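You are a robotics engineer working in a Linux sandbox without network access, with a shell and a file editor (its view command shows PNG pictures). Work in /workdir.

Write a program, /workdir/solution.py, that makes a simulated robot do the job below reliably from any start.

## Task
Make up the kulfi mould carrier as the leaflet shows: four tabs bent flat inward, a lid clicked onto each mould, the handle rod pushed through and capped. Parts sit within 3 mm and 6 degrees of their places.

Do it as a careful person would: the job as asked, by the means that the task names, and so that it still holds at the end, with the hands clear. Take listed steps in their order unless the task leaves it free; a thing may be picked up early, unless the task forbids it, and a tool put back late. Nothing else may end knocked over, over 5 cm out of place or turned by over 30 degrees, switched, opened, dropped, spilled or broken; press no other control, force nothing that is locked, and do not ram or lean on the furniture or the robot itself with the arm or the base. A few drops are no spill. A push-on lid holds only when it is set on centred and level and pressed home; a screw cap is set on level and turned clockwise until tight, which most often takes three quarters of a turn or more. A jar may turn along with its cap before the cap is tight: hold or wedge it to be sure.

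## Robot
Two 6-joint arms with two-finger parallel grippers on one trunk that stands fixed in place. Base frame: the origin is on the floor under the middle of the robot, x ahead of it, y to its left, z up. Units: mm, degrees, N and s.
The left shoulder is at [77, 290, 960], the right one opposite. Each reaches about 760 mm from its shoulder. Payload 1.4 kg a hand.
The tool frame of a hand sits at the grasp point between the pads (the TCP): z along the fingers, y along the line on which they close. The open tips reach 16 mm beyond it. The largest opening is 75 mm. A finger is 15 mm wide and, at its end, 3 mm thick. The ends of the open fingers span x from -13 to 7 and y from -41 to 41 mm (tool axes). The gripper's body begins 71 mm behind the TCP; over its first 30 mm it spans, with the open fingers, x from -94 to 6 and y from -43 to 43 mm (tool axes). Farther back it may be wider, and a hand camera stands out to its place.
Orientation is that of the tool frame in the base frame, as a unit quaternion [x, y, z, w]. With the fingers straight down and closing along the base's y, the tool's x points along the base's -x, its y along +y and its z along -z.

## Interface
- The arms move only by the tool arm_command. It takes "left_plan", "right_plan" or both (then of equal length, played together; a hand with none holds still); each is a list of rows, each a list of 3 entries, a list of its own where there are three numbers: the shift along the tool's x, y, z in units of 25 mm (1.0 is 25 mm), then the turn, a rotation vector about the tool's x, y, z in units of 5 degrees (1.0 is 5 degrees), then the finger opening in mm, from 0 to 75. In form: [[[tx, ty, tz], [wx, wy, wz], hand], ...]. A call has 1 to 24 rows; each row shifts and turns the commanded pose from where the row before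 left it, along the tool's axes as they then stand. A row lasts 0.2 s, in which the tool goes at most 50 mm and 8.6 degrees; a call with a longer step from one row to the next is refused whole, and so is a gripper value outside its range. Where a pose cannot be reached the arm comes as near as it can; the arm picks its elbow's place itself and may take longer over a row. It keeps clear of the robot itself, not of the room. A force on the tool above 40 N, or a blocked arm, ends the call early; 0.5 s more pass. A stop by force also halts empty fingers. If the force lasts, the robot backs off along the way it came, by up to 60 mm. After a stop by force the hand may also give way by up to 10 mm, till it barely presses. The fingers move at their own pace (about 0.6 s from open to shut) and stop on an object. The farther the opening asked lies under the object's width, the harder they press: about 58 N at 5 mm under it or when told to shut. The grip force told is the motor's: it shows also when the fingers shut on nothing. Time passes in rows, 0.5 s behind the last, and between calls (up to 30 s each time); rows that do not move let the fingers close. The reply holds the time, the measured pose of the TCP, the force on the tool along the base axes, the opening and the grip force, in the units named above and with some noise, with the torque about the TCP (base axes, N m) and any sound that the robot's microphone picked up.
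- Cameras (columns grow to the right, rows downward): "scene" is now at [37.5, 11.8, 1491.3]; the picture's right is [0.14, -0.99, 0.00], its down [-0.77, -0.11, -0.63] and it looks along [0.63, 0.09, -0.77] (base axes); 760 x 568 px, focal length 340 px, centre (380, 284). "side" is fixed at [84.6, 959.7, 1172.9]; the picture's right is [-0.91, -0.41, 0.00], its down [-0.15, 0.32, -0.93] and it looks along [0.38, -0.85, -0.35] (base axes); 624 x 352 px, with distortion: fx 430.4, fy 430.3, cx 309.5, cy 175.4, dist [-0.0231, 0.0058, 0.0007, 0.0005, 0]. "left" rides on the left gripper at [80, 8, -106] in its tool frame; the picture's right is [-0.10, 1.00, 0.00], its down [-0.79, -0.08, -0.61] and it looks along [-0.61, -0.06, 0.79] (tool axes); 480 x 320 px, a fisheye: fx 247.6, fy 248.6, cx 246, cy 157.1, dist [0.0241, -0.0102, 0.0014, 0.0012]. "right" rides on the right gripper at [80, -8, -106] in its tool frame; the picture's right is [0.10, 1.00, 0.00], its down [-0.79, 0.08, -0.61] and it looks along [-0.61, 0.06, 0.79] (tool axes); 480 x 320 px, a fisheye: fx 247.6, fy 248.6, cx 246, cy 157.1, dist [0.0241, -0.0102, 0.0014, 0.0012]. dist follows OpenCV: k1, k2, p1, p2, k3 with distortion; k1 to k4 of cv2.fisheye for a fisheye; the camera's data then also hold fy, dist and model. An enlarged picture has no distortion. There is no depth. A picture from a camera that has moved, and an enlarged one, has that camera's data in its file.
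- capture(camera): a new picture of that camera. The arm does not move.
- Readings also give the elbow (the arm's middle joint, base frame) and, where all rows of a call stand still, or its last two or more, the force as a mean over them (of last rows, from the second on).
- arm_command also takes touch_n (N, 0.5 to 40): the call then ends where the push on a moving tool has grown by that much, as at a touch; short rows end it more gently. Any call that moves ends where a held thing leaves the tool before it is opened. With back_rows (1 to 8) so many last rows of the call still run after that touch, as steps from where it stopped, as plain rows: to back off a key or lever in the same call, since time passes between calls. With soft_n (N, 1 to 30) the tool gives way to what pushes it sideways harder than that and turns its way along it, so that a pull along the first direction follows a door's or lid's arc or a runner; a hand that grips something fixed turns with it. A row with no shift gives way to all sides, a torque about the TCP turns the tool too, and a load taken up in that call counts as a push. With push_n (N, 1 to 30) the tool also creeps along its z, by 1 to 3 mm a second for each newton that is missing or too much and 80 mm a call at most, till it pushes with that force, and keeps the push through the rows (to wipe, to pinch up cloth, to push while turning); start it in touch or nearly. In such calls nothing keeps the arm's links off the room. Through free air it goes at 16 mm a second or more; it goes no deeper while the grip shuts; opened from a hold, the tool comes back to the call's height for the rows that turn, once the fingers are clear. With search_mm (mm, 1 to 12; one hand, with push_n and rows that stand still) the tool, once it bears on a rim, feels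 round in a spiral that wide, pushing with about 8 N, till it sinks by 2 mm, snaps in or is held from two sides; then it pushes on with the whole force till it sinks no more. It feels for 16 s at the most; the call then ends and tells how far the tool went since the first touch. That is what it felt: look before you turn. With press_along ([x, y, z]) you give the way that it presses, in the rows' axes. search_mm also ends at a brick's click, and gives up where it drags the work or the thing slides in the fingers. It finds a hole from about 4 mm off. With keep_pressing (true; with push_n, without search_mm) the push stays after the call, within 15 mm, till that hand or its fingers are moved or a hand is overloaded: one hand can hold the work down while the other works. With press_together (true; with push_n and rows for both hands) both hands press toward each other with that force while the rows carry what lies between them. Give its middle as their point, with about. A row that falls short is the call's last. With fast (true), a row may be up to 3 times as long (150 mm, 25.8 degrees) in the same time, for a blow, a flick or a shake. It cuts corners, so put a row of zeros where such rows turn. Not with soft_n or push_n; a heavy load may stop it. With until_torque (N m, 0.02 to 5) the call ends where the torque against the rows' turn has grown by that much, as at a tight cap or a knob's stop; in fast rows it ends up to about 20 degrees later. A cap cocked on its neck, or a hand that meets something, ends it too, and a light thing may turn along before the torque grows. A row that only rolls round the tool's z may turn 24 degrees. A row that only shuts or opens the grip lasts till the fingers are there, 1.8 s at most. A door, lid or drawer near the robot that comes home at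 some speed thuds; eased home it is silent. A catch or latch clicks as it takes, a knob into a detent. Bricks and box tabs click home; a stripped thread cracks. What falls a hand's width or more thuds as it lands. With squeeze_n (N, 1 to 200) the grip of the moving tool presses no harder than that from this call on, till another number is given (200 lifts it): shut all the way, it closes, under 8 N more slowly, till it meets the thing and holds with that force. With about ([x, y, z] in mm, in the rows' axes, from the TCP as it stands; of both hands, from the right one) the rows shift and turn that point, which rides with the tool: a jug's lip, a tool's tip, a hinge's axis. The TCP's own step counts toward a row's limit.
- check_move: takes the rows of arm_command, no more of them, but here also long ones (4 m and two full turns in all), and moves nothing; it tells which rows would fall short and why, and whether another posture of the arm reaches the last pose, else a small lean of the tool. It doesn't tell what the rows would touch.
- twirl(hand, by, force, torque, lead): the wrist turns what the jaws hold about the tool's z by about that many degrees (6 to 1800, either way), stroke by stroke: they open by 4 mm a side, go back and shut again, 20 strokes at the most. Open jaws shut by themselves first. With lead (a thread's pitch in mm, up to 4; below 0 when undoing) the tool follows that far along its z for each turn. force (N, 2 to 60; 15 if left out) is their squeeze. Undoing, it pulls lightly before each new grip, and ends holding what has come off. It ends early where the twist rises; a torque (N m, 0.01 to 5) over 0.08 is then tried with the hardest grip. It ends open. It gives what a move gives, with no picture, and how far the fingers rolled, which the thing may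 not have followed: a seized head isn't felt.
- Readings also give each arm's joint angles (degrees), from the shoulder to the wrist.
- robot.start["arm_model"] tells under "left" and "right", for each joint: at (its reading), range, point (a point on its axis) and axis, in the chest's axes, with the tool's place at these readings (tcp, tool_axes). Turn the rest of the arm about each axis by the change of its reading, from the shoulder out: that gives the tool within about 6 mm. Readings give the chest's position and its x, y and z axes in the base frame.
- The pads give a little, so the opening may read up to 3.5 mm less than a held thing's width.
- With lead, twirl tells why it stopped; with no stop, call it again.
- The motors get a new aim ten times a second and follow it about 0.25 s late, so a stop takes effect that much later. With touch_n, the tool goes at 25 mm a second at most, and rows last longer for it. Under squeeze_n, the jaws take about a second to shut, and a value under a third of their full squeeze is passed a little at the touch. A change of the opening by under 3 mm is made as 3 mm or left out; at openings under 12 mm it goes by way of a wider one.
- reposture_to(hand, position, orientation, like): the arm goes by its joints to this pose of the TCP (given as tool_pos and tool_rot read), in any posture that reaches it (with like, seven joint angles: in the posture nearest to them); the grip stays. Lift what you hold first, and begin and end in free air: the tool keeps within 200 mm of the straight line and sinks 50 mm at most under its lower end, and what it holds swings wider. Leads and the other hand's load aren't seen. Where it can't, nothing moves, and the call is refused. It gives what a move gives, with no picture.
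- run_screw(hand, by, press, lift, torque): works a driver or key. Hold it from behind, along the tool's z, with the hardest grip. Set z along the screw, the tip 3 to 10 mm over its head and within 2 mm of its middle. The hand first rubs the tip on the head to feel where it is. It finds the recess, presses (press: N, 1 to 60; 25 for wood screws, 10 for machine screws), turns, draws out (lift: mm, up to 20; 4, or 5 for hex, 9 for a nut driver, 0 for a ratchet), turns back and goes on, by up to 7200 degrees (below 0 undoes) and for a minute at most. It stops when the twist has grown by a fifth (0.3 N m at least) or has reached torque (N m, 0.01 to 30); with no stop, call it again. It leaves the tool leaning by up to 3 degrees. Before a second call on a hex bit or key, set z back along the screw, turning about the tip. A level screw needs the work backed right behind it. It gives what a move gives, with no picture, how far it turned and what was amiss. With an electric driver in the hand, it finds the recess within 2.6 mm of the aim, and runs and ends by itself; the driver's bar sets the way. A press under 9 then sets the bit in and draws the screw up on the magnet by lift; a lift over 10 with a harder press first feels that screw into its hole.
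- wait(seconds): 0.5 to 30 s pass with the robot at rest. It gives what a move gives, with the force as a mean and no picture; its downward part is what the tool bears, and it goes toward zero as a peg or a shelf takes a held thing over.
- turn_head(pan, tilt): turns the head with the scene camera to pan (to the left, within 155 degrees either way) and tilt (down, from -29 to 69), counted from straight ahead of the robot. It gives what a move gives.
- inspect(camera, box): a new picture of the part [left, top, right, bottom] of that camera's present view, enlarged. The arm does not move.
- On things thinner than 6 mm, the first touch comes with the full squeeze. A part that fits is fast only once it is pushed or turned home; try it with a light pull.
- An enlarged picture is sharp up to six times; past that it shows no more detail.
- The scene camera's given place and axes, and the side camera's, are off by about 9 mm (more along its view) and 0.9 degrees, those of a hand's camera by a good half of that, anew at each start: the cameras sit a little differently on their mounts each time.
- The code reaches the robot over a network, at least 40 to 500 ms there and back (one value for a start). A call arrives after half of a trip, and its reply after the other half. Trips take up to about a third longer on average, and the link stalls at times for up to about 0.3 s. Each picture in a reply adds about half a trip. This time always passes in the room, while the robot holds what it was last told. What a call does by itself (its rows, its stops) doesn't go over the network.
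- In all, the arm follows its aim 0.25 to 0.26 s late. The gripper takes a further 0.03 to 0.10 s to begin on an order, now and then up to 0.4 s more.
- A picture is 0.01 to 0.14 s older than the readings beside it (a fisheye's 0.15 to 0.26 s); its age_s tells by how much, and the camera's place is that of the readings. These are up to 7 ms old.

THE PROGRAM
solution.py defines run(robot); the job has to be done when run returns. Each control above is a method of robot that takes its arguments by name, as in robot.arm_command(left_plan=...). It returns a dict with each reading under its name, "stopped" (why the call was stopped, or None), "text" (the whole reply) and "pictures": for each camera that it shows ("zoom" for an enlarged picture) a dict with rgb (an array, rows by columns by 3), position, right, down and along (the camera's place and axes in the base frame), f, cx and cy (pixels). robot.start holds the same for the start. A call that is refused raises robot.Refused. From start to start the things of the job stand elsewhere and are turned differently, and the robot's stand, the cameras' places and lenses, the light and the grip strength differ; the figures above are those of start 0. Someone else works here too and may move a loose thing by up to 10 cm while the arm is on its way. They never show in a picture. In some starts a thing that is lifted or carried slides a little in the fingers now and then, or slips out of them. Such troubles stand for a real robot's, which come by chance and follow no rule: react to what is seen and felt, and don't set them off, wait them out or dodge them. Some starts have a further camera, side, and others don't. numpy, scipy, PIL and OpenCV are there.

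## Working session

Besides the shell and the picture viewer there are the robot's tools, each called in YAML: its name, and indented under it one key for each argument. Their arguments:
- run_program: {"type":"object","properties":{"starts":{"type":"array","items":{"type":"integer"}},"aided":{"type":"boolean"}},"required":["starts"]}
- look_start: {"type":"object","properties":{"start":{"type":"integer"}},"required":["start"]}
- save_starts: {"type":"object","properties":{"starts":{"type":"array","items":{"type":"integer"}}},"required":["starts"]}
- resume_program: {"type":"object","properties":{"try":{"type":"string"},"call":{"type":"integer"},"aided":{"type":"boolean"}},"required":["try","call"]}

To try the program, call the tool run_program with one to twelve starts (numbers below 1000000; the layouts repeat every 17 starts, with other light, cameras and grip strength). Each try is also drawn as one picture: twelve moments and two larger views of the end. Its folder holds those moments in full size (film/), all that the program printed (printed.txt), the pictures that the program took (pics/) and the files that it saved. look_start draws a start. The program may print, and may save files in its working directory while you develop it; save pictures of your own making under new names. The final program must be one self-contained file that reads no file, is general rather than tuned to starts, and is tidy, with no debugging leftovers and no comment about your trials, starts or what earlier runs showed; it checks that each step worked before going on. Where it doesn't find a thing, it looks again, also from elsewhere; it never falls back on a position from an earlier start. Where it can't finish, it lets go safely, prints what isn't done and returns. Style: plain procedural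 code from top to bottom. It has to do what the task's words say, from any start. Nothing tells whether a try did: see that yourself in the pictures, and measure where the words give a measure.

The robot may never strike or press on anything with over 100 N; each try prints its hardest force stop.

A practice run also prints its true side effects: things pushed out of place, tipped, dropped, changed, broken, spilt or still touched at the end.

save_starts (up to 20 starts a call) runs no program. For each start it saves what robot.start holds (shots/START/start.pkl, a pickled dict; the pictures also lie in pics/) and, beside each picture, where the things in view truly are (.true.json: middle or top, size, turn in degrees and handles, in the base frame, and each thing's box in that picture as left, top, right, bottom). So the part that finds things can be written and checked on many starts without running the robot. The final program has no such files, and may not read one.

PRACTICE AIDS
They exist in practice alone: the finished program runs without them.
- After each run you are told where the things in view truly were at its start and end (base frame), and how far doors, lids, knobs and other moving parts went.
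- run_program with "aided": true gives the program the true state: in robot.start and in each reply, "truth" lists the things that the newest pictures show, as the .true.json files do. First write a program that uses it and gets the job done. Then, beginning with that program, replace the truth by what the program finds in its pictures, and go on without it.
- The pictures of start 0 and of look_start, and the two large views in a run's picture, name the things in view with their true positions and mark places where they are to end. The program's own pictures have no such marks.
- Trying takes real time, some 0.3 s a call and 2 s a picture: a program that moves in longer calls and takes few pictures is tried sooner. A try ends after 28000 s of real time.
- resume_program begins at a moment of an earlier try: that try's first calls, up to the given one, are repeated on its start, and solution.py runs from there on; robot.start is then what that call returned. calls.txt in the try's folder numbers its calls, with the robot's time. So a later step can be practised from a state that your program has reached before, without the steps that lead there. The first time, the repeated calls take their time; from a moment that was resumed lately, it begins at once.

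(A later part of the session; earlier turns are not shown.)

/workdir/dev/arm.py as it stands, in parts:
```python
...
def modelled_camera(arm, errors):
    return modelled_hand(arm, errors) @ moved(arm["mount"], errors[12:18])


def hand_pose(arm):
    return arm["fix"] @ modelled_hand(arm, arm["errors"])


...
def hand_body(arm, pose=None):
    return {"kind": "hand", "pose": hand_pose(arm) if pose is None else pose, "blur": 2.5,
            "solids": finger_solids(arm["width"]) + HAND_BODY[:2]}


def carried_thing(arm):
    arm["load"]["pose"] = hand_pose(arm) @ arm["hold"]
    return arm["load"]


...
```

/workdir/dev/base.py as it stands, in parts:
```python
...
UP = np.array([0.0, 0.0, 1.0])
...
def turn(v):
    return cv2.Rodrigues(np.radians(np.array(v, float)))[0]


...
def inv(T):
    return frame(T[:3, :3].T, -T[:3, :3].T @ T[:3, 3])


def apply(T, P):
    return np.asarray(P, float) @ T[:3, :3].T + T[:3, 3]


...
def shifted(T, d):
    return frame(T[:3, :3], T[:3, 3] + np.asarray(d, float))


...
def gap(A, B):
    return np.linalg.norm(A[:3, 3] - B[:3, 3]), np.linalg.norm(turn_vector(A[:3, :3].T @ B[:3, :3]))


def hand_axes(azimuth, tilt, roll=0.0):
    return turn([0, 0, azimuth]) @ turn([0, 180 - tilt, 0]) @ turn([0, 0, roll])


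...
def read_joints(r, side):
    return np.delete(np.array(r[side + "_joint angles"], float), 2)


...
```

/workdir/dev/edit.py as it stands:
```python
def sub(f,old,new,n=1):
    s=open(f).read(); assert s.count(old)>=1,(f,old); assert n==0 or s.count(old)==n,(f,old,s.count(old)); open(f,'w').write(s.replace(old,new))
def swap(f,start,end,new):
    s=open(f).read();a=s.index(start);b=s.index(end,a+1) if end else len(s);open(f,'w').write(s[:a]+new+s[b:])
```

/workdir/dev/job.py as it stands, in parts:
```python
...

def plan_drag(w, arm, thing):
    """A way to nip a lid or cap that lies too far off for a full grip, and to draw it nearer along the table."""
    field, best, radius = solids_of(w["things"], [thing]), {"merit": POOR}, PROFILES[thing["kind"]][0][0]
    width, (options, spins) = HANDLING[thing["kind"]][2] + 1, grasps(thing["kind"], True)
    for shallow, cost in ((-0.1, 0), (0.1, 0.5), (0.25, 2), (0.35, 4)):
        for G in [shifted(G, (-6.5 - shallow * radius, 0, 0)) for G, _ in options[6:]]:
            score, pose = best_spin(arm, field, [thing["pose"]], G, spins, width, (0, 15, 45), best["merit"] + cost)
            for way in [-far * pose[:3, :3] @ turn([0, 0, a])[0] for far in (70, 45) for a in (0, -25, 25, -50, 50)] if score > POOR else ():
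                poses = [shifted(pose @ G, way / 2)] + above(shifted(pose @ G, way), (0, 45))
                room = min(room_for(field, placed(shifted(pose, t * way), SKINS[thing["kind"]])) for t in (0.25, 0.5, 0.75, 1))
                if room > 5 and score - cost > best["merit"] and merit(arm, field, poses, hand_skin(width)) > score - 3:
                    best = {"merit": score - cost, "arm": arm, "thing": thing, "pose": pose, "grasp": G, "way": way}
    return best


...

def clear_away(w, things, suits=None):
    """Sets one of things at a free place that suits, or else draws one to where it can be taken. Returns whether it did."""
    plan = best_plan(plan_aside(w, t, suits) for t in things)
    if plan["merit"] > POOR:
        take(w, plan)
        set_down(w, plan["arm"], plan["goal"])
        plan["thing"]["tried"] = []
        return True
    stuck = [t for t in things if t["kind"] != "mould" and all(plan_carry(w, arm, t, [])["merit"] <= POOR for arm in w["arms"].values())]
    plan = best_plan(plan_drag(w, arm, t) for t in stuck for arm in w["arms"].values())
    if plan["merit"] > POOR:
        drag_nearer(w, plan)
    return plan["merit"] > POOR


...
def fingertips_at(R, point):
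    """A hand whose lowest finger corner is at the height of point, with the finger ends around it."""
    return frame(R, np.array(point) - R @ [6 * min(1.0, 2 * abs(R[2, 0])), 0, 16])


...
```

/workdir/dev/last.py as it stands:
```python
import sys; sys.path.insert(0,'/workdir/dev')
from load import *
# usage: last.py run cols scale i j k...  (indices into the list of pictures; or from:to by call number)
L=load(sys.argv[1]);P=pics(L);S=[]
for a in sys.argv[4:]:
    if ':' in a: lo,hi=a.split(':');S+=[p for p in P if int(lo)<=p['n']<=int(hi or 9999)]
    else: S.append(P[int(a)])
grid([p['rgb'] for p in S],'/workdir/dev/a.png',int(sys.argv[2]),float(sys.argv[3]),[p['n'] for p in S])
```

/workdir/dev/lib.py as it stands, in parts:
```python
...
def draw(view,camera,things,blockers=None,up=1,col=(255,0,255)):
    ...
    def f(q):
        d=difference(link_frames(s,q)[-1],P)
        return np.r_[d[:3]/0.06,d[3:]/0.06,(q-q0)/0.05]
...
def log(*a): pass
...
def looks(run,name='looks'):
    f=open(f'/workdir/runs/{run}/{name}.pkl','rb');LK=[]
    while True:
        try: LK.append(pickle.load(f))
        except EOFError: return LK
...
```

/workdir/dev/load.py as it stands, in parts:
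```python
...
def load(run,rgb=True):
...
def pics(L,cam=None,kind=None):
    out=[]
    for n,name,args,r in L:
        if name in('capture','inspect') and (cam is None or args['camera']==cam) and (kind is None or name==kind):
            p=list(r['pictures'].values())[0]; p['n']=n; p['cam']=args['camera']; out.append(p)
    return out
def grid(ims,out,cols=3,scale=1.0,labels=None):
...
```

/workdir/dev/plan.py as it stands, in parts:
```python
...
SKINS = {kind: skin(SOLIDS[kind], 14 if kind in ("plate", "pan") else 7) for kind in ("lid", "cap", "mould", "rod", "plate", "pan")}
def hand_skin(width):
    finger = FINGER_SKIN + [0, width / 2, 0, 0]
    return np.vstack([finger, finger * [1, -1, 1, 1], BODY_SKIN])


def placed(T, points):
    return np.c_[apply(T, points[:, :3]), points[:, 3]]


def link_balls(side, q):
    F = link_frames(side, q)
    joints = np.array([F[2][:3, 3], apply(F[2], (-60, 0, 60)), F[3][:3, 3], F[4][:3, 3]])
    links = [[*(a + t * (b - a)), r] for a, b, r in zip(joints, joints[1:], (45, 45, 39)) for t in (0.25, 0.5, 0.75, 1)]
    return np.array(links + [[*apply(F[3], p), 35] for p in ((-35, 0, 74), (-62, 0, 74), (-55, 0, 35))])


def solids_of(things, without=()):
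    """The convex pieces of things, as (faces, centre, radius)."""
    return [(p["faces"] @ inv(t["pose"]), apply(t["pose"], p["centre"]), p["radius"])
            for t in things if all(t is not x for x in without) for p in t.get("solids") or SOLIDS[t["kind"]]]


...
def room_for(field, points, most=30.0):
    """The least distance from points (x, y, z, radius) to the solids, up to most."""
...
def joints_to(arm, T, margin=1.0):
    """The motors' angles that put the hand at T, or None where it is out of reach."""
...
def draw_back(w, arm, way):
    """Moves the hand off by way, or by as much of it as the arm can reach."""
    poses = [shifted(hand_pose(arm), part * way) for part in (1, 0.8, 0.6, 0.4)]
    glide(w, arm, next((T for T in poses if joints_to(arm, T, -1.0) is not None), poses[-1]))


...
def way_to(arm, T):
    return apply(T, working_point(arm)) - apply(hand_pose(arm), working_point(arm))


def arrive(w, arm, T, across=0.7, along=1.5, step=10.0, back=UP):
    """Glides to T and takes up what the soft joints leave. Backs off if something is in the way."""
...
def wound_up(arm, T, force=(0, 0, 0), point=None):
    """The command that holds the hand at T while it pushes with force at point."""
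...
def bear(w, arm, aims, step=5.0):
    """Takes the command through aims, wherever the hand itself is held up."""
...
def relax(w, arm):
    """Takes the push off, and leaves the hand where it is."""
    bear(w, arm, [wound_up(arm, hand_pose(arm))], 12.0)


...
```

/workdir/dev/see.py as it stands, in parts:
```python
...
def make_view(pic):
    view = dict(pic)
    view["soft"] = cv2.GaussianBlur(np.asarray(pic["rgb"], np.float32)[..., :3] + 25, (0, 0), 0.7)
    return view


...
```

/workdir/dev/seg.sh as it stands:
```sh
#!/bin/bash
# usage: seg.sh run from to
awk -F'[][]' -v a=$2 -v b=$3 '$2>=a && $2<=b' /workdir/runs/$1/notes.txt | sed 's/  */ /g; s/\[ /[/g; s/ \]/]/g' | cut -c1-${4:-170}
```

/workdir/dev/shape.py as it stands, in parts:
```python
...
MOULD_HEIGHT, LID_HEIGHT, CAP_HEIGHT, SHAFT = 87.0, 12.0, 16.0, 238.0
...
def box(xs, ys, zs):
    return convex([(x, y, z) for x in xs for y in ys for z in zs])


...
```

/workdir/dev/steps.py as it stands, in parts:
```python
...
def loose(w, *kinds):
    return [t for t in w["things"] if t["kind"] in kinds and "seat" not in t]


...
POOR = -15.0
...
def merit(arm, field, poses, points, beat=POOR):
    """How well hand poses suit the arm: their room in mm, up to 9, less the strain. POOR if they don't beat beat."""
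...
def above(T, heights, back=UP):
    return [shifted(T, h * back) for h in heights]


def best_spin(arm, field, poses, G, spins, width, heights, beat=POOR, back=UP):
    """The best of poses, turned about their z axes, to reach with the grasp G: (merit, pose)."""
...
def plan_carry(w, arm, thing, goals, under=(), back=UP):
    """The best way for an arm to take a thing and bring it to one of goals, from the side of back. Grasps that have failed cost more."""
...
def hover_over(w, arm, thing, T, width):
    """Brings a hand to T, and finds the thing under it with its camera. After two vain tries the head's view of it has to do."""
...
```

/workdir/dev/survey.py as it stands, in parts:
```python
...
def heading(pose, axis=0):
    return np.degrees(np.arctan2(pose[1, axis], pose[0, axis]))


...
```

```bash
cd /workdir/dev; for s in 81 98 91 97 100 85 87 89 95; do echo == $s; grep -E "TROUBLE|DRAG|TEXT" ../runs/036_start$s/notes.txt | grep -v "heard: snap" | sed "s/  */ /g; s/'wrapped', //; s/'take', 'take'/'take'/" | cut -c1-190 | head -8; done; n=$(grep DRAG ../runs/036_start98/notes.txt | head -1 | sed 's/\[\([0-9]*\)\].*/\1/'); ./seg.sh 036_start98 $n $((n+60)) | grep -v "seat " | head -30
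```

```text
== 81
[40] TROUBLE something is in the way of the right hand ['place_pan', 'clear_away', 'set_down', 'arrive']
[552] DRAG left -2.6 [713.66 82.04 760. ] [-69.83 4.88 0. ] [-17.7 0. 16.03] [ 0.74 -0.05 -0.67]
== 98
[41] TROUBLE something is in the way of the right hand ['place_pan', 'clear_away', 'set_down', 'arrive']
[505] DRAG left -2.0 [717.88 89.39 760. ] [-69.83 4.88 -0. ] [-20.83 0. 16.34] [ 0.72 -0.05 -0.69]
[524] TROUBLE the lid is not where it was ['press_lids', 'press_lid', 'take', 'hover_over']
[532] TROUBLE no way to bring a lid to the carrier ['press_lids', 'next_carry']
[538] TROUBLE no way to bring a lid to the carrier ['press_lids', 'next_carry']
[544] TROUBLE no way to bring a lid to the carrier ['press_lids', 'next_carry']
[550] TROUBLE no way to bring a lid to the carrier ['press_lids', 'next_carry']
[556] TROUBLE no way to bring a lid to the carrier ['press_lids', 'next_carry']
== 91
[261] TROUBLE a pose is out of the right arm's reach ['set_moulds', 'set_mould', 'enter', 'arrive', 'glide', 'motors_for']
== 97
[117] TROUBLE the plate is not where it was ['fit_plate', 'take', 'hover_over']
[511] TEXT stopped in row 1 (right hand): the force on the tool passed its limit at 40 N (the readings are from after the stop); the commanded pose is now the measured one
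== 100
[388] TROUBLE the lid is not where it was ['press_lids', 'press_lid', 'take', 'hover_over']
[443] TROUBLE something is in the way of the right hand ['press_lids', 'press_lid', 'take', 'arrive']
== 85
[76] TROUBLE something is in the way of the right hand ['place_pan', 'clear_away', 'set_down', 'arrive']
[106] TROUBLE the fingers missed the lid ['place_pan', 'clear_away', 'take']
== 87
[388] TROUBLE the lid is not where it was ['press_lids', 'press_lid', 'take', 'hover_over']
== 89
[487] TROUBLE a pose is out of the left arm's reach ['push_rod', 'travel']
== 95
[624] TROUBLE the cap is not where it was ['press_cap', 'clear_away', 'take', 'hover_over']
[505] DRAG left -2.0 [717.88 89.39 760.] [-69.83 4.88 -0.] [-20.83 0. 16.34] [0.72 -0.05 -0.69]
[511] look l 1.00/27 [-0.21 -0.45 -0.88 0.01 0.1 -0.01] | lid 0.87/54 [3.17 0.28 0. -0. -0. -0.]
[518] nipped 35.6 [-0.04 0.99 -1.87]
[521] TAKE left lid [652. 95. 760.] tilt 36 merit 5.2 [364. 30. 840.]
[524] look l 0.98/94 [-0.15 -0.38 -0.46 -0. 0.08 0.] | lid 0.00/54 [0. 0. 0. 0. 0. 0.]
[524] glare 0.07 [-1.31 -1.81 -0.]
[524] TROUBLE the lid is not where it was ['wrapped', 'press_lids', 'press_lid', 'take', 'take', 'hover_over']
[531] head | plate 0.91/221 [-0.01 -1.4 -0.17 -0.03 0.01 0.17]
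[531] surveyed {} []
[532] CHECKPOINT surveyagain 1013.30_195.9_182.8
[532] TROUBLE no way to bring a lid to the carrier ['wrapped', 'press_lids', 'next_carry']
[537] head | plate 0.91/221 [0.08 0. -0.1 -0.02 0.01 -0.03]
[537] surveyed {} []
[538] CHECKPOINT surveyagain 1020.80_195.8_182.8
[538] TROUBLE no way to bring a lid to the carrier ['wrapped', 'press_lids', 'next_carry']
[543] head | plate 0.92/222 [0.03 -0. -0.08 -0.01 0.01 -0.]
[543] surveyed {} []
[544] CHECKPOINT surveyagain 1028.00_195.7_182.7
[544] TROUBLE no way to bring a lid to the carrier ['wrapped', 'press_lids', 'next_carry']
[549] head | plate 0.91/222 [0.05 0.01 -0.05 -0. 0.01 -0.01]
[549] surveyed {} []
[550] CHECKPOINT surveyagain 1035.50_195.6_182.7
[550] TROUBLE no way to bring a lid to the carrier ['wrapped', 'press_lids', 'next_carry']
[555] head | plate 0.92/222 [0.09 -0.02 -0.13 0.01 0.02 -0.02]
[555] surveyed {} []
[556] CHECKPOINT surveyagain 1043.00_195.5_182.7
[556] TROUBLE no way to bring a lid to the carrier ['wrapped', 'press_lids', 'next_carry']
[561] head | plate 0.92/222 [0.04 0.01 -0.1 0.01 0.02 0.01]
[561] surveyed {} []
[562] CHECKPOINT surveyagain 1050.30_195.5_182.7
```

```bash
cd /workdir/dev; ./seg.sh 036_start81 552 580 | head -8; python - <<'E'
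from lib import *
np.set_printoptions(precision=1,suppress=True,linewidth=200)
for run,a,b in (('036_start98',510,520),('036_start81',556,568)):
    L=load(run);LK={x[0]:x for x in looks(run)}
    n0=max(n for n in LK if n<=a+3);arm=LK[n0][1];f=LK[n0][3][0]
    print(run,n0,f['pose'][:3,3],arm['errors'][:12])
    for n,name,args,r in L:
        if a<=n<=b and name=='arm_command':
            A=dict(arm,q=read_joints(r,'left'),lag=arm['lag']);H=hand_pose(A)
            print(n,len(args['left_plan']),args['left_plan'][-1][2],'w',r['left_width'],r['left_finger_force'],'q',read_joints(r,'left'),'tip',apply(H,(0,0,16))-f['pose'][:3,3],'F',np.array(r['left_force']))
E
python last.py 036_start98 3 1.0 511:511 524:524 530:530
```

```text
[552] DRAG left -2.6 [713.66 82.04 760.] [-69.83 4.88 0.] [-17.7 0. 16.03] [0.74 -0.05 -0.67]
[558] look l 1.00/23 [-0.93 -0.88 -1.63 0.03 0.15 -0.06] | lid 0.89/54 [3.5 0.14 0. -0. -0. 0.]
[569] nipped 43.7 [0.08 -0.2 1.54]
[572] TAKE left lid [646. 89. 760.] tilt 36 merit 5.0 [356. 38. 839.]
[575] look l 0.99/104 [-0.28 -0.27 -1.21 0.03 0.14 0.02] | lid 0.94/54 [-0.99 1.09 0. -0. -0. -0.]
036_start98 511 [721.   89.7 760. ] [ 5.4  5.  -1.4  0.1 -0.2 -0.  -0.1  0.2 -0.1 -0.6  1.1  3.7]
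510 6 53.0 w 51.6 0.0 q [ 21.3  77.5  24.1  34.6 101.2   8.5] tip [-14.5  -3.1  52.3] F [-10.9   3.3   1.1]
512 4 53.0 w 51.6 0.1 q [ 20.7  80.1  24.4  30.7 100.6   8.3] tip [-6.9 -0.2 30.1] F [-2.2  0.3  0.7]
513 2 53.0 w 51.5 0.1 q [ 20.9  79.8  26.4  29.2 100.9   7.9] tip [-8.5 -0.8 23.6] F [ 4.9 -2.3 -0.4]
514 2 53.0 w 51.5 0.1 q [ 20.9  79.2  28.   28.5 100.9   7.9] tip [-10.2  -0.1  21.1] F [ 0.8 -1.  -0.1]
515 2 53.0 w 51.6 0.0 q [ 21.   79.7  25.9  30.5 100.9   8. ] tip [-11.3  -1.1  24.9] F [-6.3  2.3  0.2]
516 2 53.0 w 51.6 0.1 q [ 21.   81.   23.   31.9 100.9   7.9] tip [-9.6 -1.7 26.5] F [ 0.4 -0.2  0.2]
517 6 53.0 w 51.6 0.0 q [ 20.9  80.6  28.7  26.4 100.5   8. ] tip [-10.2  -1.6   5.4] F [-5.6  2.6  0.4]
518 2 36.0 w 35.6 0.2 q [ 20.9  81.1  27.3  27.3 100.6   8.2] tip [-9.5 -1.7  7.1] F [-2.4  0.6  0.3]
519 13 36.0 w 35.6 0.0 q [ 22.8  58.5  74.1   3.3 102.1   9.9] tip [-77.3   6.2   3. ] F [-4.9  1.9  1.3]
520 2 53.0 w 52.6 0.2 q [ 23.1  58.5  74.    3.8 102.5  10.2] tip [-79.2   4.6   2.6] F [ 0.7 -0.1  0.3]
036_start81 558 [717.2  82.2 760. ] [ 0.7  3.2 -0.8  0.2 -0.3 -0.4  0.1  0.3 -0.2 -0.5  1.   3.8]
556 24 53.0 w 51.5 0.1 q [ 22.6  35.5  71.3  27.6 103.2   9.4] tip [-109.7   26.5  193.1] F [-8.   2.7 -2.6]
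557 6 53.0 w 51.5 0.1 q [ 21.3  74.3  31.7  28.3 102.2   8.4] tip [-12.5  -0.6  52.7] F [-3.   0.2  1.4]
559 4 53.0 w 51.5 0.0 q [ 21.   78.2  29.8  25.3 101.9   8.4] tip [-4.7 -0.8 29. ] F [ 0.1 -0.9  1.3]
560 2 53.0 w 51.5 0.0 q [ 21.   80.1  26.5  27.2 101.9   8.4] tip [-4.5 -0.8 25.2] F [ 0.4 -0.8  0.7]
561 2 53.0 w 51.5 0.0 q [ 21.   79.9  27.6  26.3 101.9   8.3] tip [-4.9 -0.6 22.2] F [-0.3 -0.3  0.1]
562 2 53.0 w 51.5 0.0 q [ 21.   79.   29.5  25.7 101.6   8.3] tip [-7.4 -0.6 20.7] F [-3.4  1.1 -0.3]
563 2 53.0 w 51.5 0.0 q [ 20.9  78.8  29.1  26.5 101.5   8.3] tip [-7.8  0.5 23.6] F [ 1.2 -0.2 -1.3]
564 2 53.0 w 51.5 0.1 q [ 20.8  79.2  27.2  27.9 101.3   8.2] tip [-6.5  0.6 28.6] F [-0.4 -0.4  0.5]
565 6 53.0 w 51.5 0.0 q [ 21.   80.7  28.7  24.  101.7   8.1] tip [-3.7 -1.5 11.2] F [-1.3  0.4  1.1]
566 3 53.0 w 51.5 0.0 q [ 21.1  80.3  31.2  22.1 101.8   8.2] tip [-6.  -1.6  3.3] F [ 2.9 -1.1  0.6]
567 2 53.0 w 51.5 0.0 q [ 21.1  79.7  32.6  21.1 101.8   8.2] tip [-6.2 -1.5  3.1] F [ 3.3 -0.9 -0.6]
568 2 53.0 w 51.5 0.1 q [ 21.1  79.5  32.8  20.9 101.8   8.2] tip [-5.7 -1.8  4.6] F [ 2.9 -1.4 -0.5]
```

View /workdir/dev/a.png

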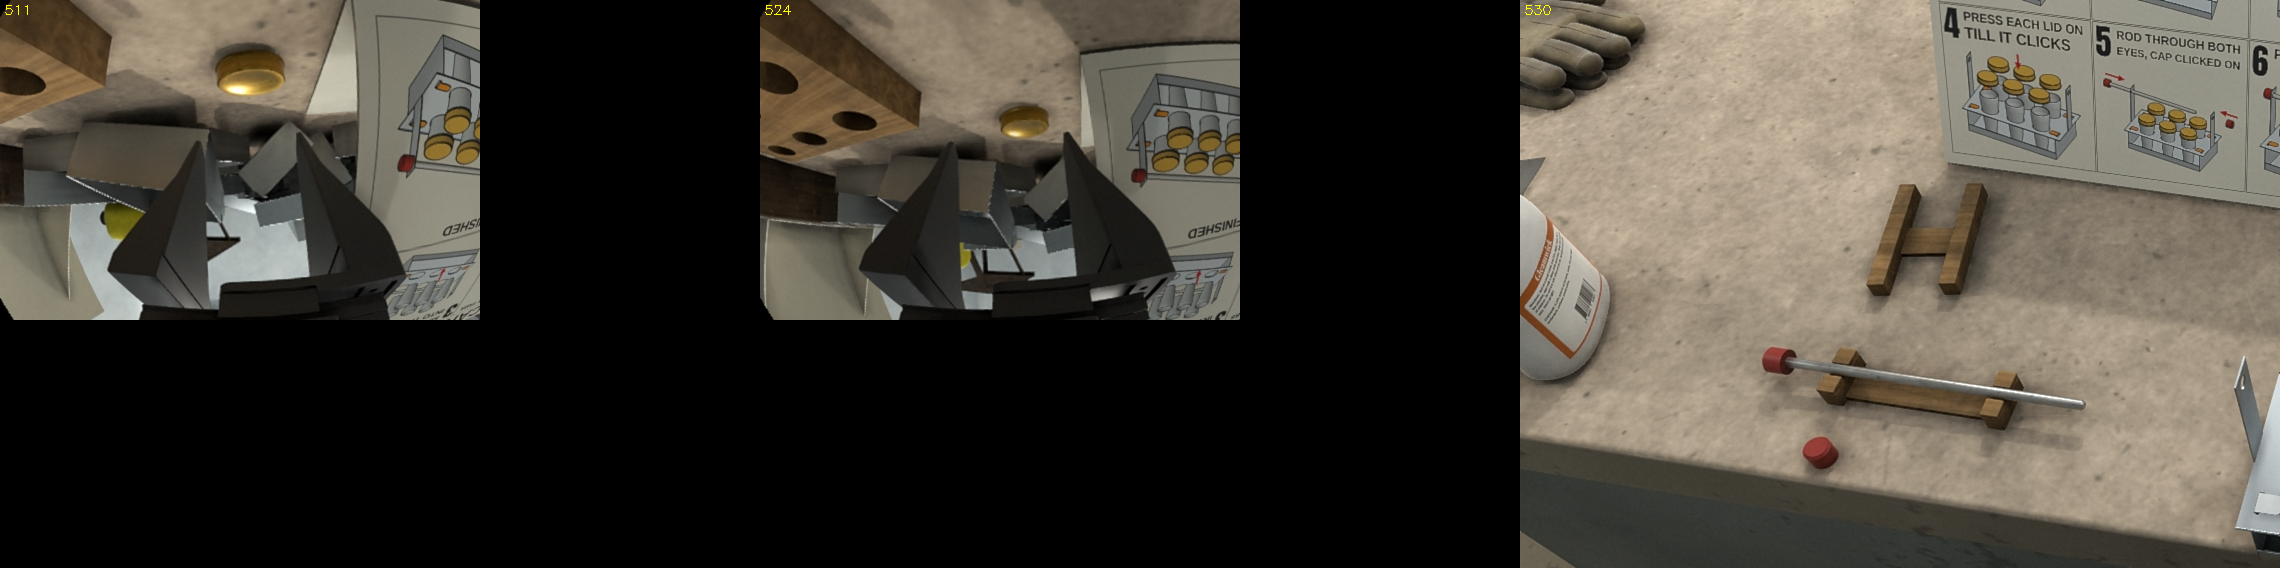

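```bash
cd /workdir/dev; cp job.py old/job_nip.py; python - <<'E'
from edit import *
swap('job.py','def plan_drag(w, arm, thing):','def clear_away','''def plan_drag(w, arm, lid):
    """A way to bear on top of a lid that lies too far off to be gripped, and to draw it nearer along the table."""
    field, best, points = solids_of(w["things"], [lid]), {"merit": POOR}, hand_skin(0)
    for short, tilt in [(s, t) for s in (0, 5, 10, 15) for t in range(36, 59, 2)]:
        G, cost = fingertips_at(hand_axes(0, tilt), (-short, 0, LID_HEIGHT)), short / 5
        score, pose = best_spin(arm, field, [lid["pose"]], G, range(0, 360, 4), 0, (0, 15, 45), best["merit"] + cost)
        for way in [-far * pose[:3, :3] @ turn([0, 0, a])[0] for far in (80, 50) for a in (0, -25, 25, -50, 50)] if score > POOR else ():
            poses = [shifted(pose @ G, way / 2)] + above(shifted(pose @ G, way), (0, 45))
            room = min(room_for(field, placed(shifted(pose, t * way), SKINS["lid"])) for t in (0.25, 0.5, 0.75, 1))
            if room > 5 and score - cost > best["merit"] and merit(arm, field, poses, points) > score - 3:
                best = {"merit": score - cost, "arm": arm, "thing": lid, "pose": pose, "grasp": G, "way": way}
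    return best


def drag_nearer(w, plan):
    arm, lid, G = plan["arm"], plan["thing"], plan["grasp"]
    log("DRAG", arm["side"], "%.1f" % plan["merit"], lid["pose"][:3, 3], plan["way"], G[:3, 3], (plan["pose"] @ G)[:3, 2])
    lid["pose"] = plan["pose"]
    hover_over(w, arm, lid, shifted(lid["pose"] @ G, 45 * UP), 0)
    poses = [shifted(lid["pose"] @ G, part * plan["way"]) for part in np.linspace(0, 1, 21)]
    poses = [T for T in poses if joints_to(arm, T) is not None]
    arrive(w, arm, shifted(poses[0], 12 * UP), 2.0, 4.0)
    bear(w, arm, [wound_up(arm, poses[0]), wound_up(arm, poses[0], -5 * UP)], 4)
    log("borne", way_to(arm, poses[0]), arm["force"])
    start = hand_pose(arm)
    bear(w, arm, [wound_up(arm, T, -5 * UP) for T in poses], 8)
    log("drawn", way_to(arm, poses[-1]), arm["force"])
    lid.update(pose=shifted(lid["pose"], (hand_pose(arm) - start)[:3, 3] * [1, 1, 0]), doubt=6, unseen=0)
    arm["hover"] = None
    relax(w, arm)
    draw_back(w, arm, 45 * UP)


''')
sub('job.py','''if t["kind"] != "mould" and all(plan_carry''','''if t["kind"] == "lid" and all(plan_carry''')
E
cat > t68.py <<'E'
from lib import *
import glob
np.set_printoptions(precision=1,suppress=True,linewidth=200)
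w=pickle.load(open(sorted(glob.glob('/workdir/runs/036_start98/ck_surveyagain_1013*'))[0],'rb'))
lid=loose(w,'lid')[0];P=lid['pose'];print(P[:3,3])
for dx in (-20,-12,0,8,16,24):
    lid['pose']=shifted(P,(dx,0,0));t0=time.time()
    for arm in w['arms'].values():
        arm['fix']=np.eye(4)
        p=plan_drag(w,arm,lid);lid['awkward']=True
        print(dx,arm['side'],'carry %.1f'%plan_carry(w,arm,lid,[])['merit'],'%.1f'%p['merit'],*([apply(p['grasp'],(6,0,16)),np.degrees(np.arccos(-p['grasp'][2,2])).round(),p['way'],joints_to(arm,p['pose']@p['grasp'])] if 'way' in p else []),'%.0fs'%(time.time()-t0))
E
python t68.py; ls ../runs/036_start98/*.pkl
```

```text
[733.5  87.2 760. ]
-20 left carry -15.0 7.1 [ 0.  0. 12.] 50.0 [-78.3  16.6  -0. ] [19.9 74.4 41.5 15.  94.8  1.5] 1s
-20 right carry -15.0 -15.0 2s
-12 left carry -15.0 5.7 [-10.   0.  12.] 50.0 [-48.1  13.8  -0. ] [18.9 73.  44.4 13.2 91.  -1.7] 1s
-12 right carry -15.0 -15.0 2s
0 left carry -15.0 3.0 [-15.   0.  12.] 50.0 [-79.2  11.1  -0. ] [20.2 77.3 35.5 18.5 98.1  4.3] 1s
0 right carry -15.0 -15.0 2s
8 left carry -15.0 -2.3 [-15.   0.  12.] 52.0 [-79.2  11.1  -0. ] [20.1 78.3 35.  16.  98.3  3.9] 1s
8 right carry -15.0 -15.0 2s
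16 left carry -15.0 -15.0 1s
16 right carry -15.0 -15.0 1s
24 left carry -15.0 -15.0 1s
24 right carry -15.0 -15.0 1s
../runs/036_start98/ck_fitplate_298.40_390.5_183.6.pkl
../runs/036_start98/ck_getready_81.00_196.2_187.3.pkl
../runs/036_start98/ck_placepan_264.70_393.5_183.4.pkl
../runs/036_start98/ck_setmoulds_767.80_195.8_183.2.pkl
../runs/036_start98/ck_surveyagain_1013.30_195.9_182.8.pkl
../runs/036_start98/ck_surveyagain_1020.80_195.8_182.8.pkl
../runs/036_start98/ck_surveyagain_1028.00_195.7_182.7.pkl
../runs/036_start98/ck_surveyagain_1035.50_195.6_182.7.pkl
../runs/036_start98/ck_surveyagain_1043.00_195.5_182.7.pkl
../runs/036_start98/ck_surveyagain_1050.30_195.5_182.7.pkl
../runs/036_start98/ck_surveyagain_135.70_196.2_184.3.pkl
../runs/036_start98/ck_surveyagain_520.00_196.4_183.4.pkl
../runs/036_start98/heads.pkl
../runs/036_start98/log.pkl
../runs/036_start98/looks.pkl
```

```bash
cd /workdir/dev; cat rows.py; ./seg.sh 036_start81 24 48 150 | grep -v "seat \|^\[22\]"; ./seg.sh 036_start85 58 112 150 | grep -v "seat \|CHECK"; python rows.py 036_start81 right 34 40
```

```text
from lib import *
L=load(sys.argv[1],False);side=sys.argv[2]
for x in L[int(sys.argv[3]):int(sys.argv[4])+1]:
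    if x[1]=='arm_command' and side+'_plan' in x[2]:
        pl=x[2][side+'_plan'];R=read_pose(x[3],side)[:3,:3]
        print(x[0],len(pl),(R@np.sum([r[0] for r in pl],0)*25).round(1),x[3][side+'_tool_pos'],x[3][side+'_force'],x[3][side+'_width'],read_joints(x[3],side) if len(sys.argv)>5 else '')
    else: print(x[0],x[1])
[25] CHECKPOINT getready 75.00_196.9_196.0
[25] TAKE right lid [409. 4. 760.] tilt 10 merit 8.0 [439. -300. 760.]
[29] look r 0.97/239 [1.18 -0.32 -0.93 0.04 0.05 0.01] | lid 0.91/54 [-0.68 0.55 0. 0. -0. -0.]
[36] load lid 0.91 [-1. 0.19 0.49 -0.1 -1.73 -0.01]
[36] look r 0.92/335 [2.78 0.65 0.87 0.26 -0.23 0.01]
[40] TROUBLE something is in the way of the right hand ['wrapped', 'place_pan', 'clear_away', 'set_down', 'arrive']
[43] load lid 1.00 [-0.25 0.03 -0.08 0.09 1.08 -0.]
[43] look r 0.93/231 [1.38 -0.81 -0.14 -0.01 0.03 -0.07]
[45] set down [-0.38 1.07 0.89 0.21 0.02 0.07]
[58] set down [-1.18 -1.36 0.38 -0.04 0.08 -0.28]
[61] TAKE right lid [471. 4. 760.] tilt 10 merit 5.5 [445. -400. 760.]
[64] look r 0.93/166 [0.64 -0.35 -0.84 -0.16 -0.19 0.1] | lid 0.98/54 [-0.38 0.57 0. 0. -0. 0.]
[73] load lid 0.82 [-0.88 0.53 0.64 -0.15 -3.23 -0.02]
[73] look r 0.93/333 [0.69 0.55 -0.3 0.44 -0.21 -0.1]
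[76] TROUBLE something is in the way of the right hand ['wrapped', 'place_pan', 'clear_away', 'set_down', 'arrive']
[80] load lid 0.93 [-0.23 0.19 -0.07 -0.04 1.41 0.]
[80] look r 0.91/102 [0.97 -0.67 -0.31 -0.13 -0.15 -0.07]
[82] set down [-0.08 2.19 0.43 0.11 -0.23 0.21]
[90] surveyed {} []
[91] TAKE right lid [471. 8. 760.] tilt 30 merit 4.9 [465. -380. 760.]
[95] look r 0.83/393 [0.75 -0.69 -0.36 -0.22 -0.09 -0.02] | lid 0.96/54 [-3.26 0.69 0. 0. -0. -0.]
[106] TROUBLE the fingers missed the lid ['wrapped', 'place_pan', 'clear_away', 'take', 'take']
34 6 [ 0.1 -0.2 40.1] [397.2, 5.5, 816.3] [-0.1, -0.4, -0.8] 44.6 
35 12 [-109.4 -300.9   -1.6] [434.2, -299.7, 819.1] [1.3, 0.3, -0.6] 44.6 
36 capture
37 5 [ -0.9  -3.5 -33.6] [435.1, -303.4, 793.6] [-4.1, 0.9, 4.7] 44.6 
38 2 [-1.1  0.8 -6.2] [435.4, -303.6, 792.9] [-3.4, 0.0, 8.5] 44.6 
39 2 [-1.3  2.3 -5.6] [435.9, -303.3, 792.0] [0.1, 0.3, 10.8] 44.6 
40 6 [ 2.3  0.2 45.4] [434.0, -301.3, 817.4] [2.5, 0.2, -0.4] 44.6 
```

```bash
cd /workdir/dev; python - <<'E'
from lib import *
import glob
np.set_printoptions(precision=1,suppress=True,linewidth=200)
ims=[]
for run,n0 in (('036_start81',36),('036_start85',73),('036_start85',95)):
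    L=load(run);P={p['n']:p for p in pics(L)}
    n,arm,things,focus=[x for x in looks(run) if x[0]==n0][0]
    v=make_view(P[n]);cam=arm['fix']@modelled_camera(arm,arm['errors'])
    T=[t for t in things if t['kind'] not in('leaflet','stand','cradle','tab')]+([carried_thing(arm)] if arm['load'] else [])
    ims.append(draw(v,cam,T,things+[hand_body(arm)],1.3))
    print(run,[(t['kind'],t['pose'][:3,3],round(heading(t['pose'])),round(t.get('match',0),2)) for t in things if t['kind'] in('beam','block')])
    if n0!=95:
        w=pickle.load(open(glob.glob(f'/workdir/runs/{run}/ck_getready*')[0],'rb'))
        ims.append(draw(w['wide'],w['head'],[t for t in w['things'] if t['kind'] in('beam','block')],[],2)[300:716,896:1520])
grid(ims,'a.png',2)
E
```

```text
036_start81 [('block', array([590. , -73.4, 760. ]), 90, np.float64(1.0)), ('beam', array([ 513.5, -392.7,  760. ]), -1, np.float64(0.82))]
036_start85 [('block', array([ 590.7, -117.4,  760. ]), 91, np.float64(0.99)), ('beam', array([ 518.7, -437.1,  760. ]), 0, np.float64(0.8))]
036_start85 [('block', array([ 590.7, -117.4,  760. ]), 91, np.float64(0.99)), ('beam', array([ 518.7, -437.1,  760. ]), 0, np.float64(0.8))]
```

View /workdir/dev/a.png

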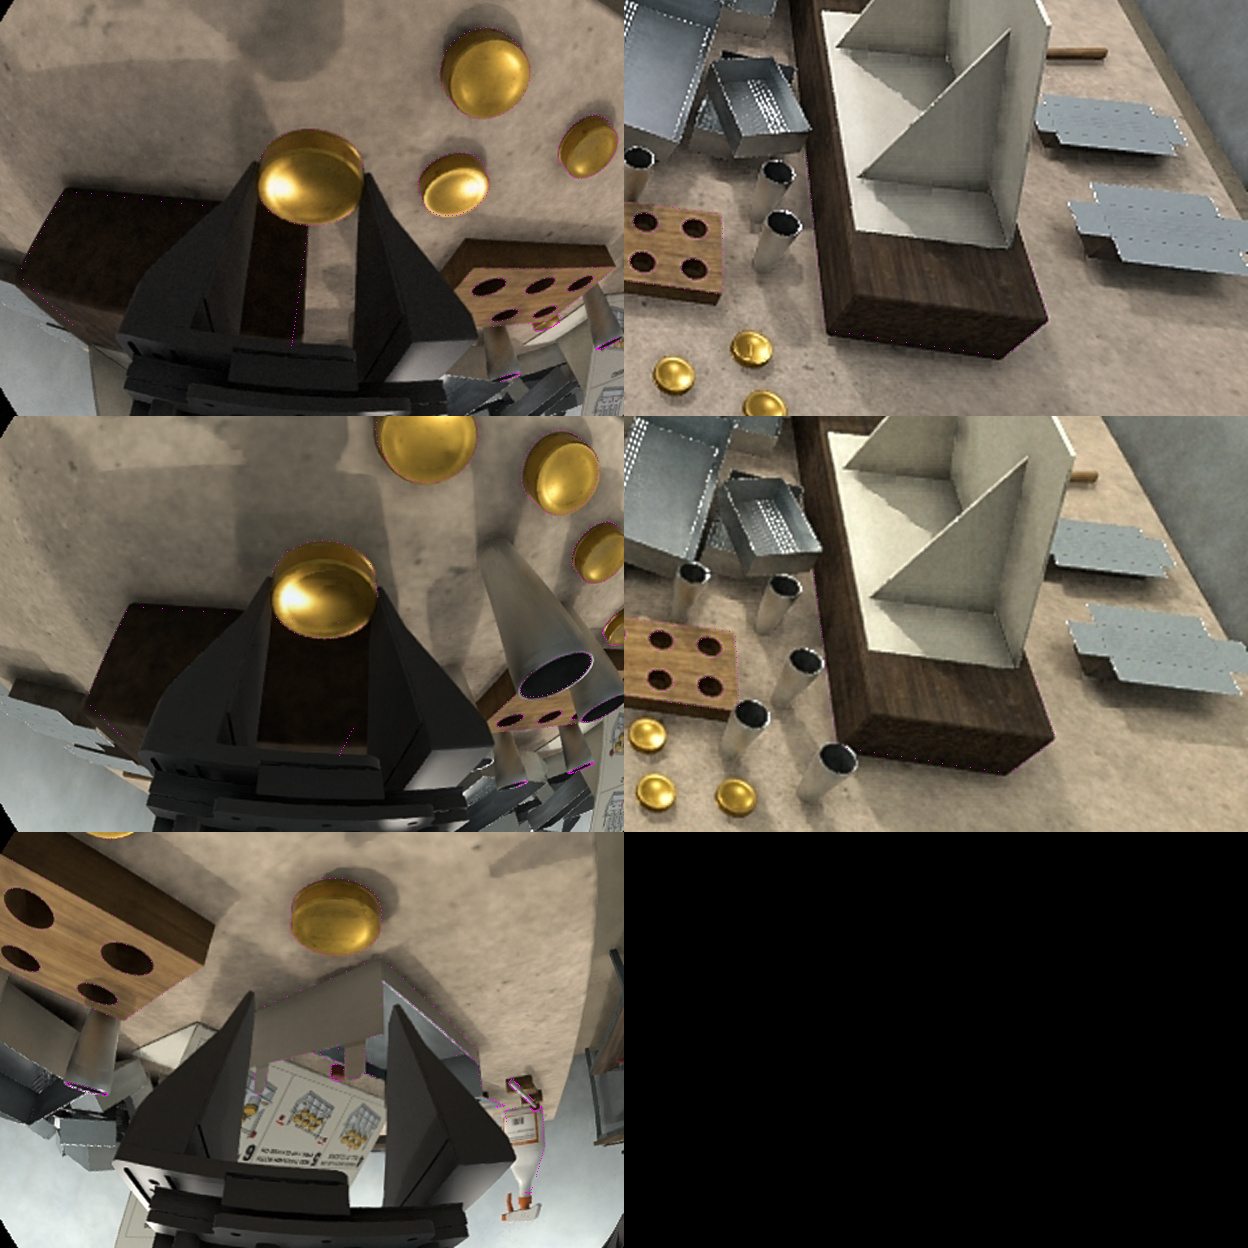

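```bash
cd /workdir/dev; cat > t69.py <<'E'
from lib import *
np.set_printoptions(precision=1,suppress=True,linewidth=200)
# usage: t69.py run look call  -> what is nearest to the arm at a call
def near(run,n0,n1):
    L=load(run);n,arm,things,focus=[x for x in looks(run) if x[0]==n0][0]
    r=[x for x in L if x[0]==n1][0][3];A=dict(arm,q=read_joints(r,arm['side']),width=r[arm['side']+'_width']);H=hand_pose(A)
    print(run,n1,'H',H[:3,3],'z',H[:3,2].round(2),'x',H[:3,0].round(2),'q',A['q'],'F',r[arm['side']+'_force'],r[arm['side']+'_ft_torque'])
    parts={'hand':placed(H,hand_skin(A['width'])),'links':link_balls(arm['side'],A['q'])}
    if arm['load']: parts['load']=placed(H@arm['hold'],SKINS[arm['load']['kind']])
    for name,P in parts.items():
        out=[]
        for t in things:
            for i,s in enumerate(solids_of([t])):
                d=(P[:,:3]@s[0][:,:3].T+s[0][:,3]).max(1)-P[:,3];out.append((round(d.min(),1),t['kind'],i,apply(inv(H),P[d.argmin(),:3]).round(),P[d.argmin(),:3].round()))
        print(' ',name,'low %.1f'%(P[:,2]-P[:,3]).min(),*sorted(out,key=lambda o:o[0])[:2])
if __name__=='__main__':
    a=sys.argv[1:]
    for i in range(0,len(a),3): near(a[i],int(a[i+1]),int(a[i+2]))
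E
python rows.py 036_start85 right 73 76; python rows.py 036_start98 right 37 41;  python t69.py 036_start81 36 39 036_start85 73 75; python rows.py 036_start85 right 95 106
```

```text
73 capture
74 5 [ -2.3   0.4 -36.3] [433.4, -406.6, 795.2] [-6.5, 1.5, 7.2] 43.7 
75 2 [ 2.6 -0.6 -9.3] [433.1, -406.8, 795.0] [-9.9, 3.3, 11.7] 43.7 
76 6 [-3.4  0.2 45.6] [436.9, -405.7, 812.5] [3.0, -0.7, -0.9] 43.7 
37 capture
38 5 [ -3.5  -1.6 -32.9] [425.9, -305.5, 792.9] [-0.1, 1.4, 1.4] 44.6 
39 2 [-0.  -0.1 -5. ] [425.9, -305.8, 792.1] [-3.0, 0.8, 6.0] 44.6 
40 2 [-0.2 -0.1 -4.4] [425.9, -305.8, 791.8] [-4.9, 1.2, 7.9] 44.6 
41 6 [ 0.9  1.8 42.4] [427.9, -304.8, 817.3] [-3.3, 0.2, -1.2] 44.6 
036_start81 39 H [ 439.  -300.6  790.1] z [ 0.2 -0.  -1. ] x [-1.   0.  -0.2] q [  0.1  32.9 106.1  29.1  91.7   1.4] F [0.1, 0.3, 10.8] [-0.29, -0.97, -0.14]
  hand low 773.2 (np.float64(11.5), 'beam', 0, array([-73., -33., -56.]), array([ 502., -333.,  858.])) (np.float64(38.0), 'lid', 0, array([  6.,  31., -16.]), array([ 431., -270.,  804.]))
  links low 924.7 (np.float64(36.1), 'beam', 1, array([ -97.,    1., -173.]), array([ 505., -299.,  976.])) (np.float64(80.7), 'beam', 0, array([ -35.,    0., -170.]), array([ 445., -299.,  964.]))
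  load low 771.6 (np.float64(46.8), 'lid', 0, array([10., 20.,  3.]), array([ 429., -280.,  785.])) (np.float64(49.2), 'beam', 0, array([-22.,   0.,  20.]), array([ 464., -301.,  774.]))
036_start85 75 H [ 441.4 -400.3  795.3] z [ 0.1  0.  -1. ] x [-1.   0.  -0.1] q [-14.9  39.4  94.2  40.6  89.  -13. ] F [-9.9, 3.3, 11.7] [-0.43, -1.4, 0.0]
  hand low 778.7 (np.float64(12.3), 'beam', 0, array([-73., -32., -56.]), array([ 508., -433.,  859.])) (np.float64(28.7), 'lid', 0, array([ 6., 28., -3.]), array([ 435., -372.,  797.]))
  links low 925.9 (np.float64(26.1), 'beam', 1, array([ -96.,  -21., -167.]), array([ 520., -422.,  971.])) (np.float64(78.9), 'mould', 0, array([ -36.,   -6., -167.]), array([ 460., -406.,  965.]))
  load low 777.8 (np.float64(22.1), 'lid', 0, array([22., 12., 13.]), array([ 421., -388.,  780.])) (np.float64(53.2), 'beam', 0, array([-22.,   1.,   7.]), array([ 464., -400.,  791.]))
95 capture
96 4 [ -5.8   0.9 -24.5] [456.7, 1.6, 804.5] [-0.1, 1.3, 1.1] 59.8 
97 5 [  0.5   1.7 -22. ] [458.0, 4.4, 785.5] [0.4, 0.1, 1.0] 59.8 
98 2 [-0.4 -1.3 -2.3] [458.4, 4.5, 784.5] [-0.4, 0.1, 2.4] 59.8 
99 2 [-0.6 -1.4 -1.5] [459.0, 3.7, 784.3] [-0.4, 0.0, 0.8] 59.8 
100 2 [-0.3 -1.8 -1.4] [459.2, 3.2, 784.1] [-1.1, -1.0, 1.3] 59.8 
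101 2 [-0.6 -1.5 -1.5] [459.4, 3.1, 783.3] [1.5, 1.1, 2.5] 59.8 
102 2 [-0.8 -1.5 -1.1] [460.1, 3.4, 782.4] [1.4, 1.0, 1.8] 59.8 
103 2 [-1.4 -1.8 -0.5] [460.2, 3.5, 782.4] [3.6, 2.4, 0.7] 59.8 
104 2 [-1.4 -1.5  0.2] [456.8, 0.4, 782.0] [-1.7, -1.3, 1.5] 59.8 
105 2 [0. 0. 0.] [455.3, -2.7, 779.7] [-0.9, -0.8, 1.3] 0.0 
106 2 [0. 0. 0.] [460.3, -9.1, 780.2] [-0.7, -2.7, 2.0] 59.5 
```

```bash
cd /workdir/dev; cat > t70.py <<'E'
from lib import *
import glob
np.set_printoptions(precision=1,suppress=True,linewidth=200)
H2=[box((-88,-50),(s*20,s*34),(-71,-38)) for s in(-1,1)]
res1=[];res2=[]
for d in sorted(glob.glob('/workdir/runs/03[3456]_start*')+glob.glob('/workdir/runs/028_start*')):
    run=d.split('/')[-1]
    try: L=load(run,False);LK=looks(run)
    except Exception as e: continue
    for i,(n0,arm,things,focus) in enumerate(LK):
        side=arm['side'];nxt=LK[i+1][0] if i+1<len(LK) else n0+20
        beam=[t for t in things if t['kind']=='beam']
        b1=(99,);b2=(99,)
        for n,name,args,r in L[n0:min(nxt,n0+16)]:
            if name!='arm_command' or side+'_plan' not in args: continue
            if r[side+'_tool_pos'][2]>880: continue
            A=dict(arm,q=read_joints(r,side),width=r[side+'_width']);H=hand_pose(A)
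            if beam and side=='right':
                P=apply(inv(beam[0]['pose'])@H,hand_skin(A['width'])[:,:3]);m=(P[:,0]>0)&(abs(P[:,1])<100)
                if m.any(): b1=min(b1,(P[m,2].min()-100,run,n,P[m][P[m,2].argmin()].round(),r[side+'_force']),key=lambda b:b[0])
            for t in things:
                if t['kind'] in SKINS and gap(t['pose'],H)[0]<200 and not(focus and np.allclose(t['pose'],focus[0]['pose']) and t['kind']!='plate'):
                    P=apply(inv(H)@t['pose'],SKINS[t['kind']][:,:3]);m=(abs(abs(P[:,1])-A['width']/2-6)<8)&(P[:,2]<-20)&(P[:,2]>-75)&(P[:,0]>-94)&(P[:,0]<-30)
                    if m.any():
                        e=(-P[m,0]+P[m,2]-16)*0.707;b2=min(b2,(e.min(),run,n,t['kind'],P[m][e.argmin()].round()),key=lambda b:b[0])
        if b1[0]<25: res1.append(b1)
        if b2[0]<25: res2.append(b2)
for r in sorted(res1,key=lambda b:b[0])[:14]: print('H1',round(r[0]+100),*r[1:])
for r in sorted(res2,key=lambda b:b[0])[:10]: print('H2',round(r[0]),*r[1:])
E
python t70.py
```

```text
H1 114 033_start52 40 [  8.  90. 114.] [-14.4, 4.1, 22.0]
H1 114 033_start64 42 [  2.  98. 114.] [-11.5, 1.1, 18.6]
H1 114 035_start70 269 [  0. -11. 114.] [0.1, 0.7, 1.4]
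H1 115 036_start85 75 [  2.  81. 115.] [-9.9, 3.3, 11.7]
H1 115 036_start81 39 [  2.  70. 115.] [0.1, 0.3, 10.8]
H1 116 034_start60 96 [  0.  30. 116.] [-0.3, 1.3, 0.3]
H1 117 036_start85 136 [  0.  84. 117.] [-3.5, 1.8, 6.7]
H1 118 033_start55 533 [  2.  90. 118.] [-0.4, -0.8, 0.8]
H1 118 036_start89 458 [  8.  99. 118.] [-0.9, -0.2, 1.8]
H1 120 036_start97 56 [  1.  66. 120.] [-3.2, 2.1, 5.4]
H2 -11 028_start26 625 plate [-33. -31. -33.]
H2 10 028_start25 140 plate [-69.  10. -39.]
H2 10 028_start26 160 plate [-66.  12. -36.]
H2 10 035_start71 39 mould [-87. -22. -56.]
H2 11 036_start91 100 plate [-68.  11. -37.]
H2 11 028_start25 40 mould [-84. -29. -52.]
H2 11 036_start100 134 plate [-70.  11. -39.]
H2 11 033_start58 90 plate [-69.  10. -38.]
H2 11 033_start65 103 plate [-69.  10. -38.]
H2 11 036_start85 204 plate [-70.  12. -38.]
```

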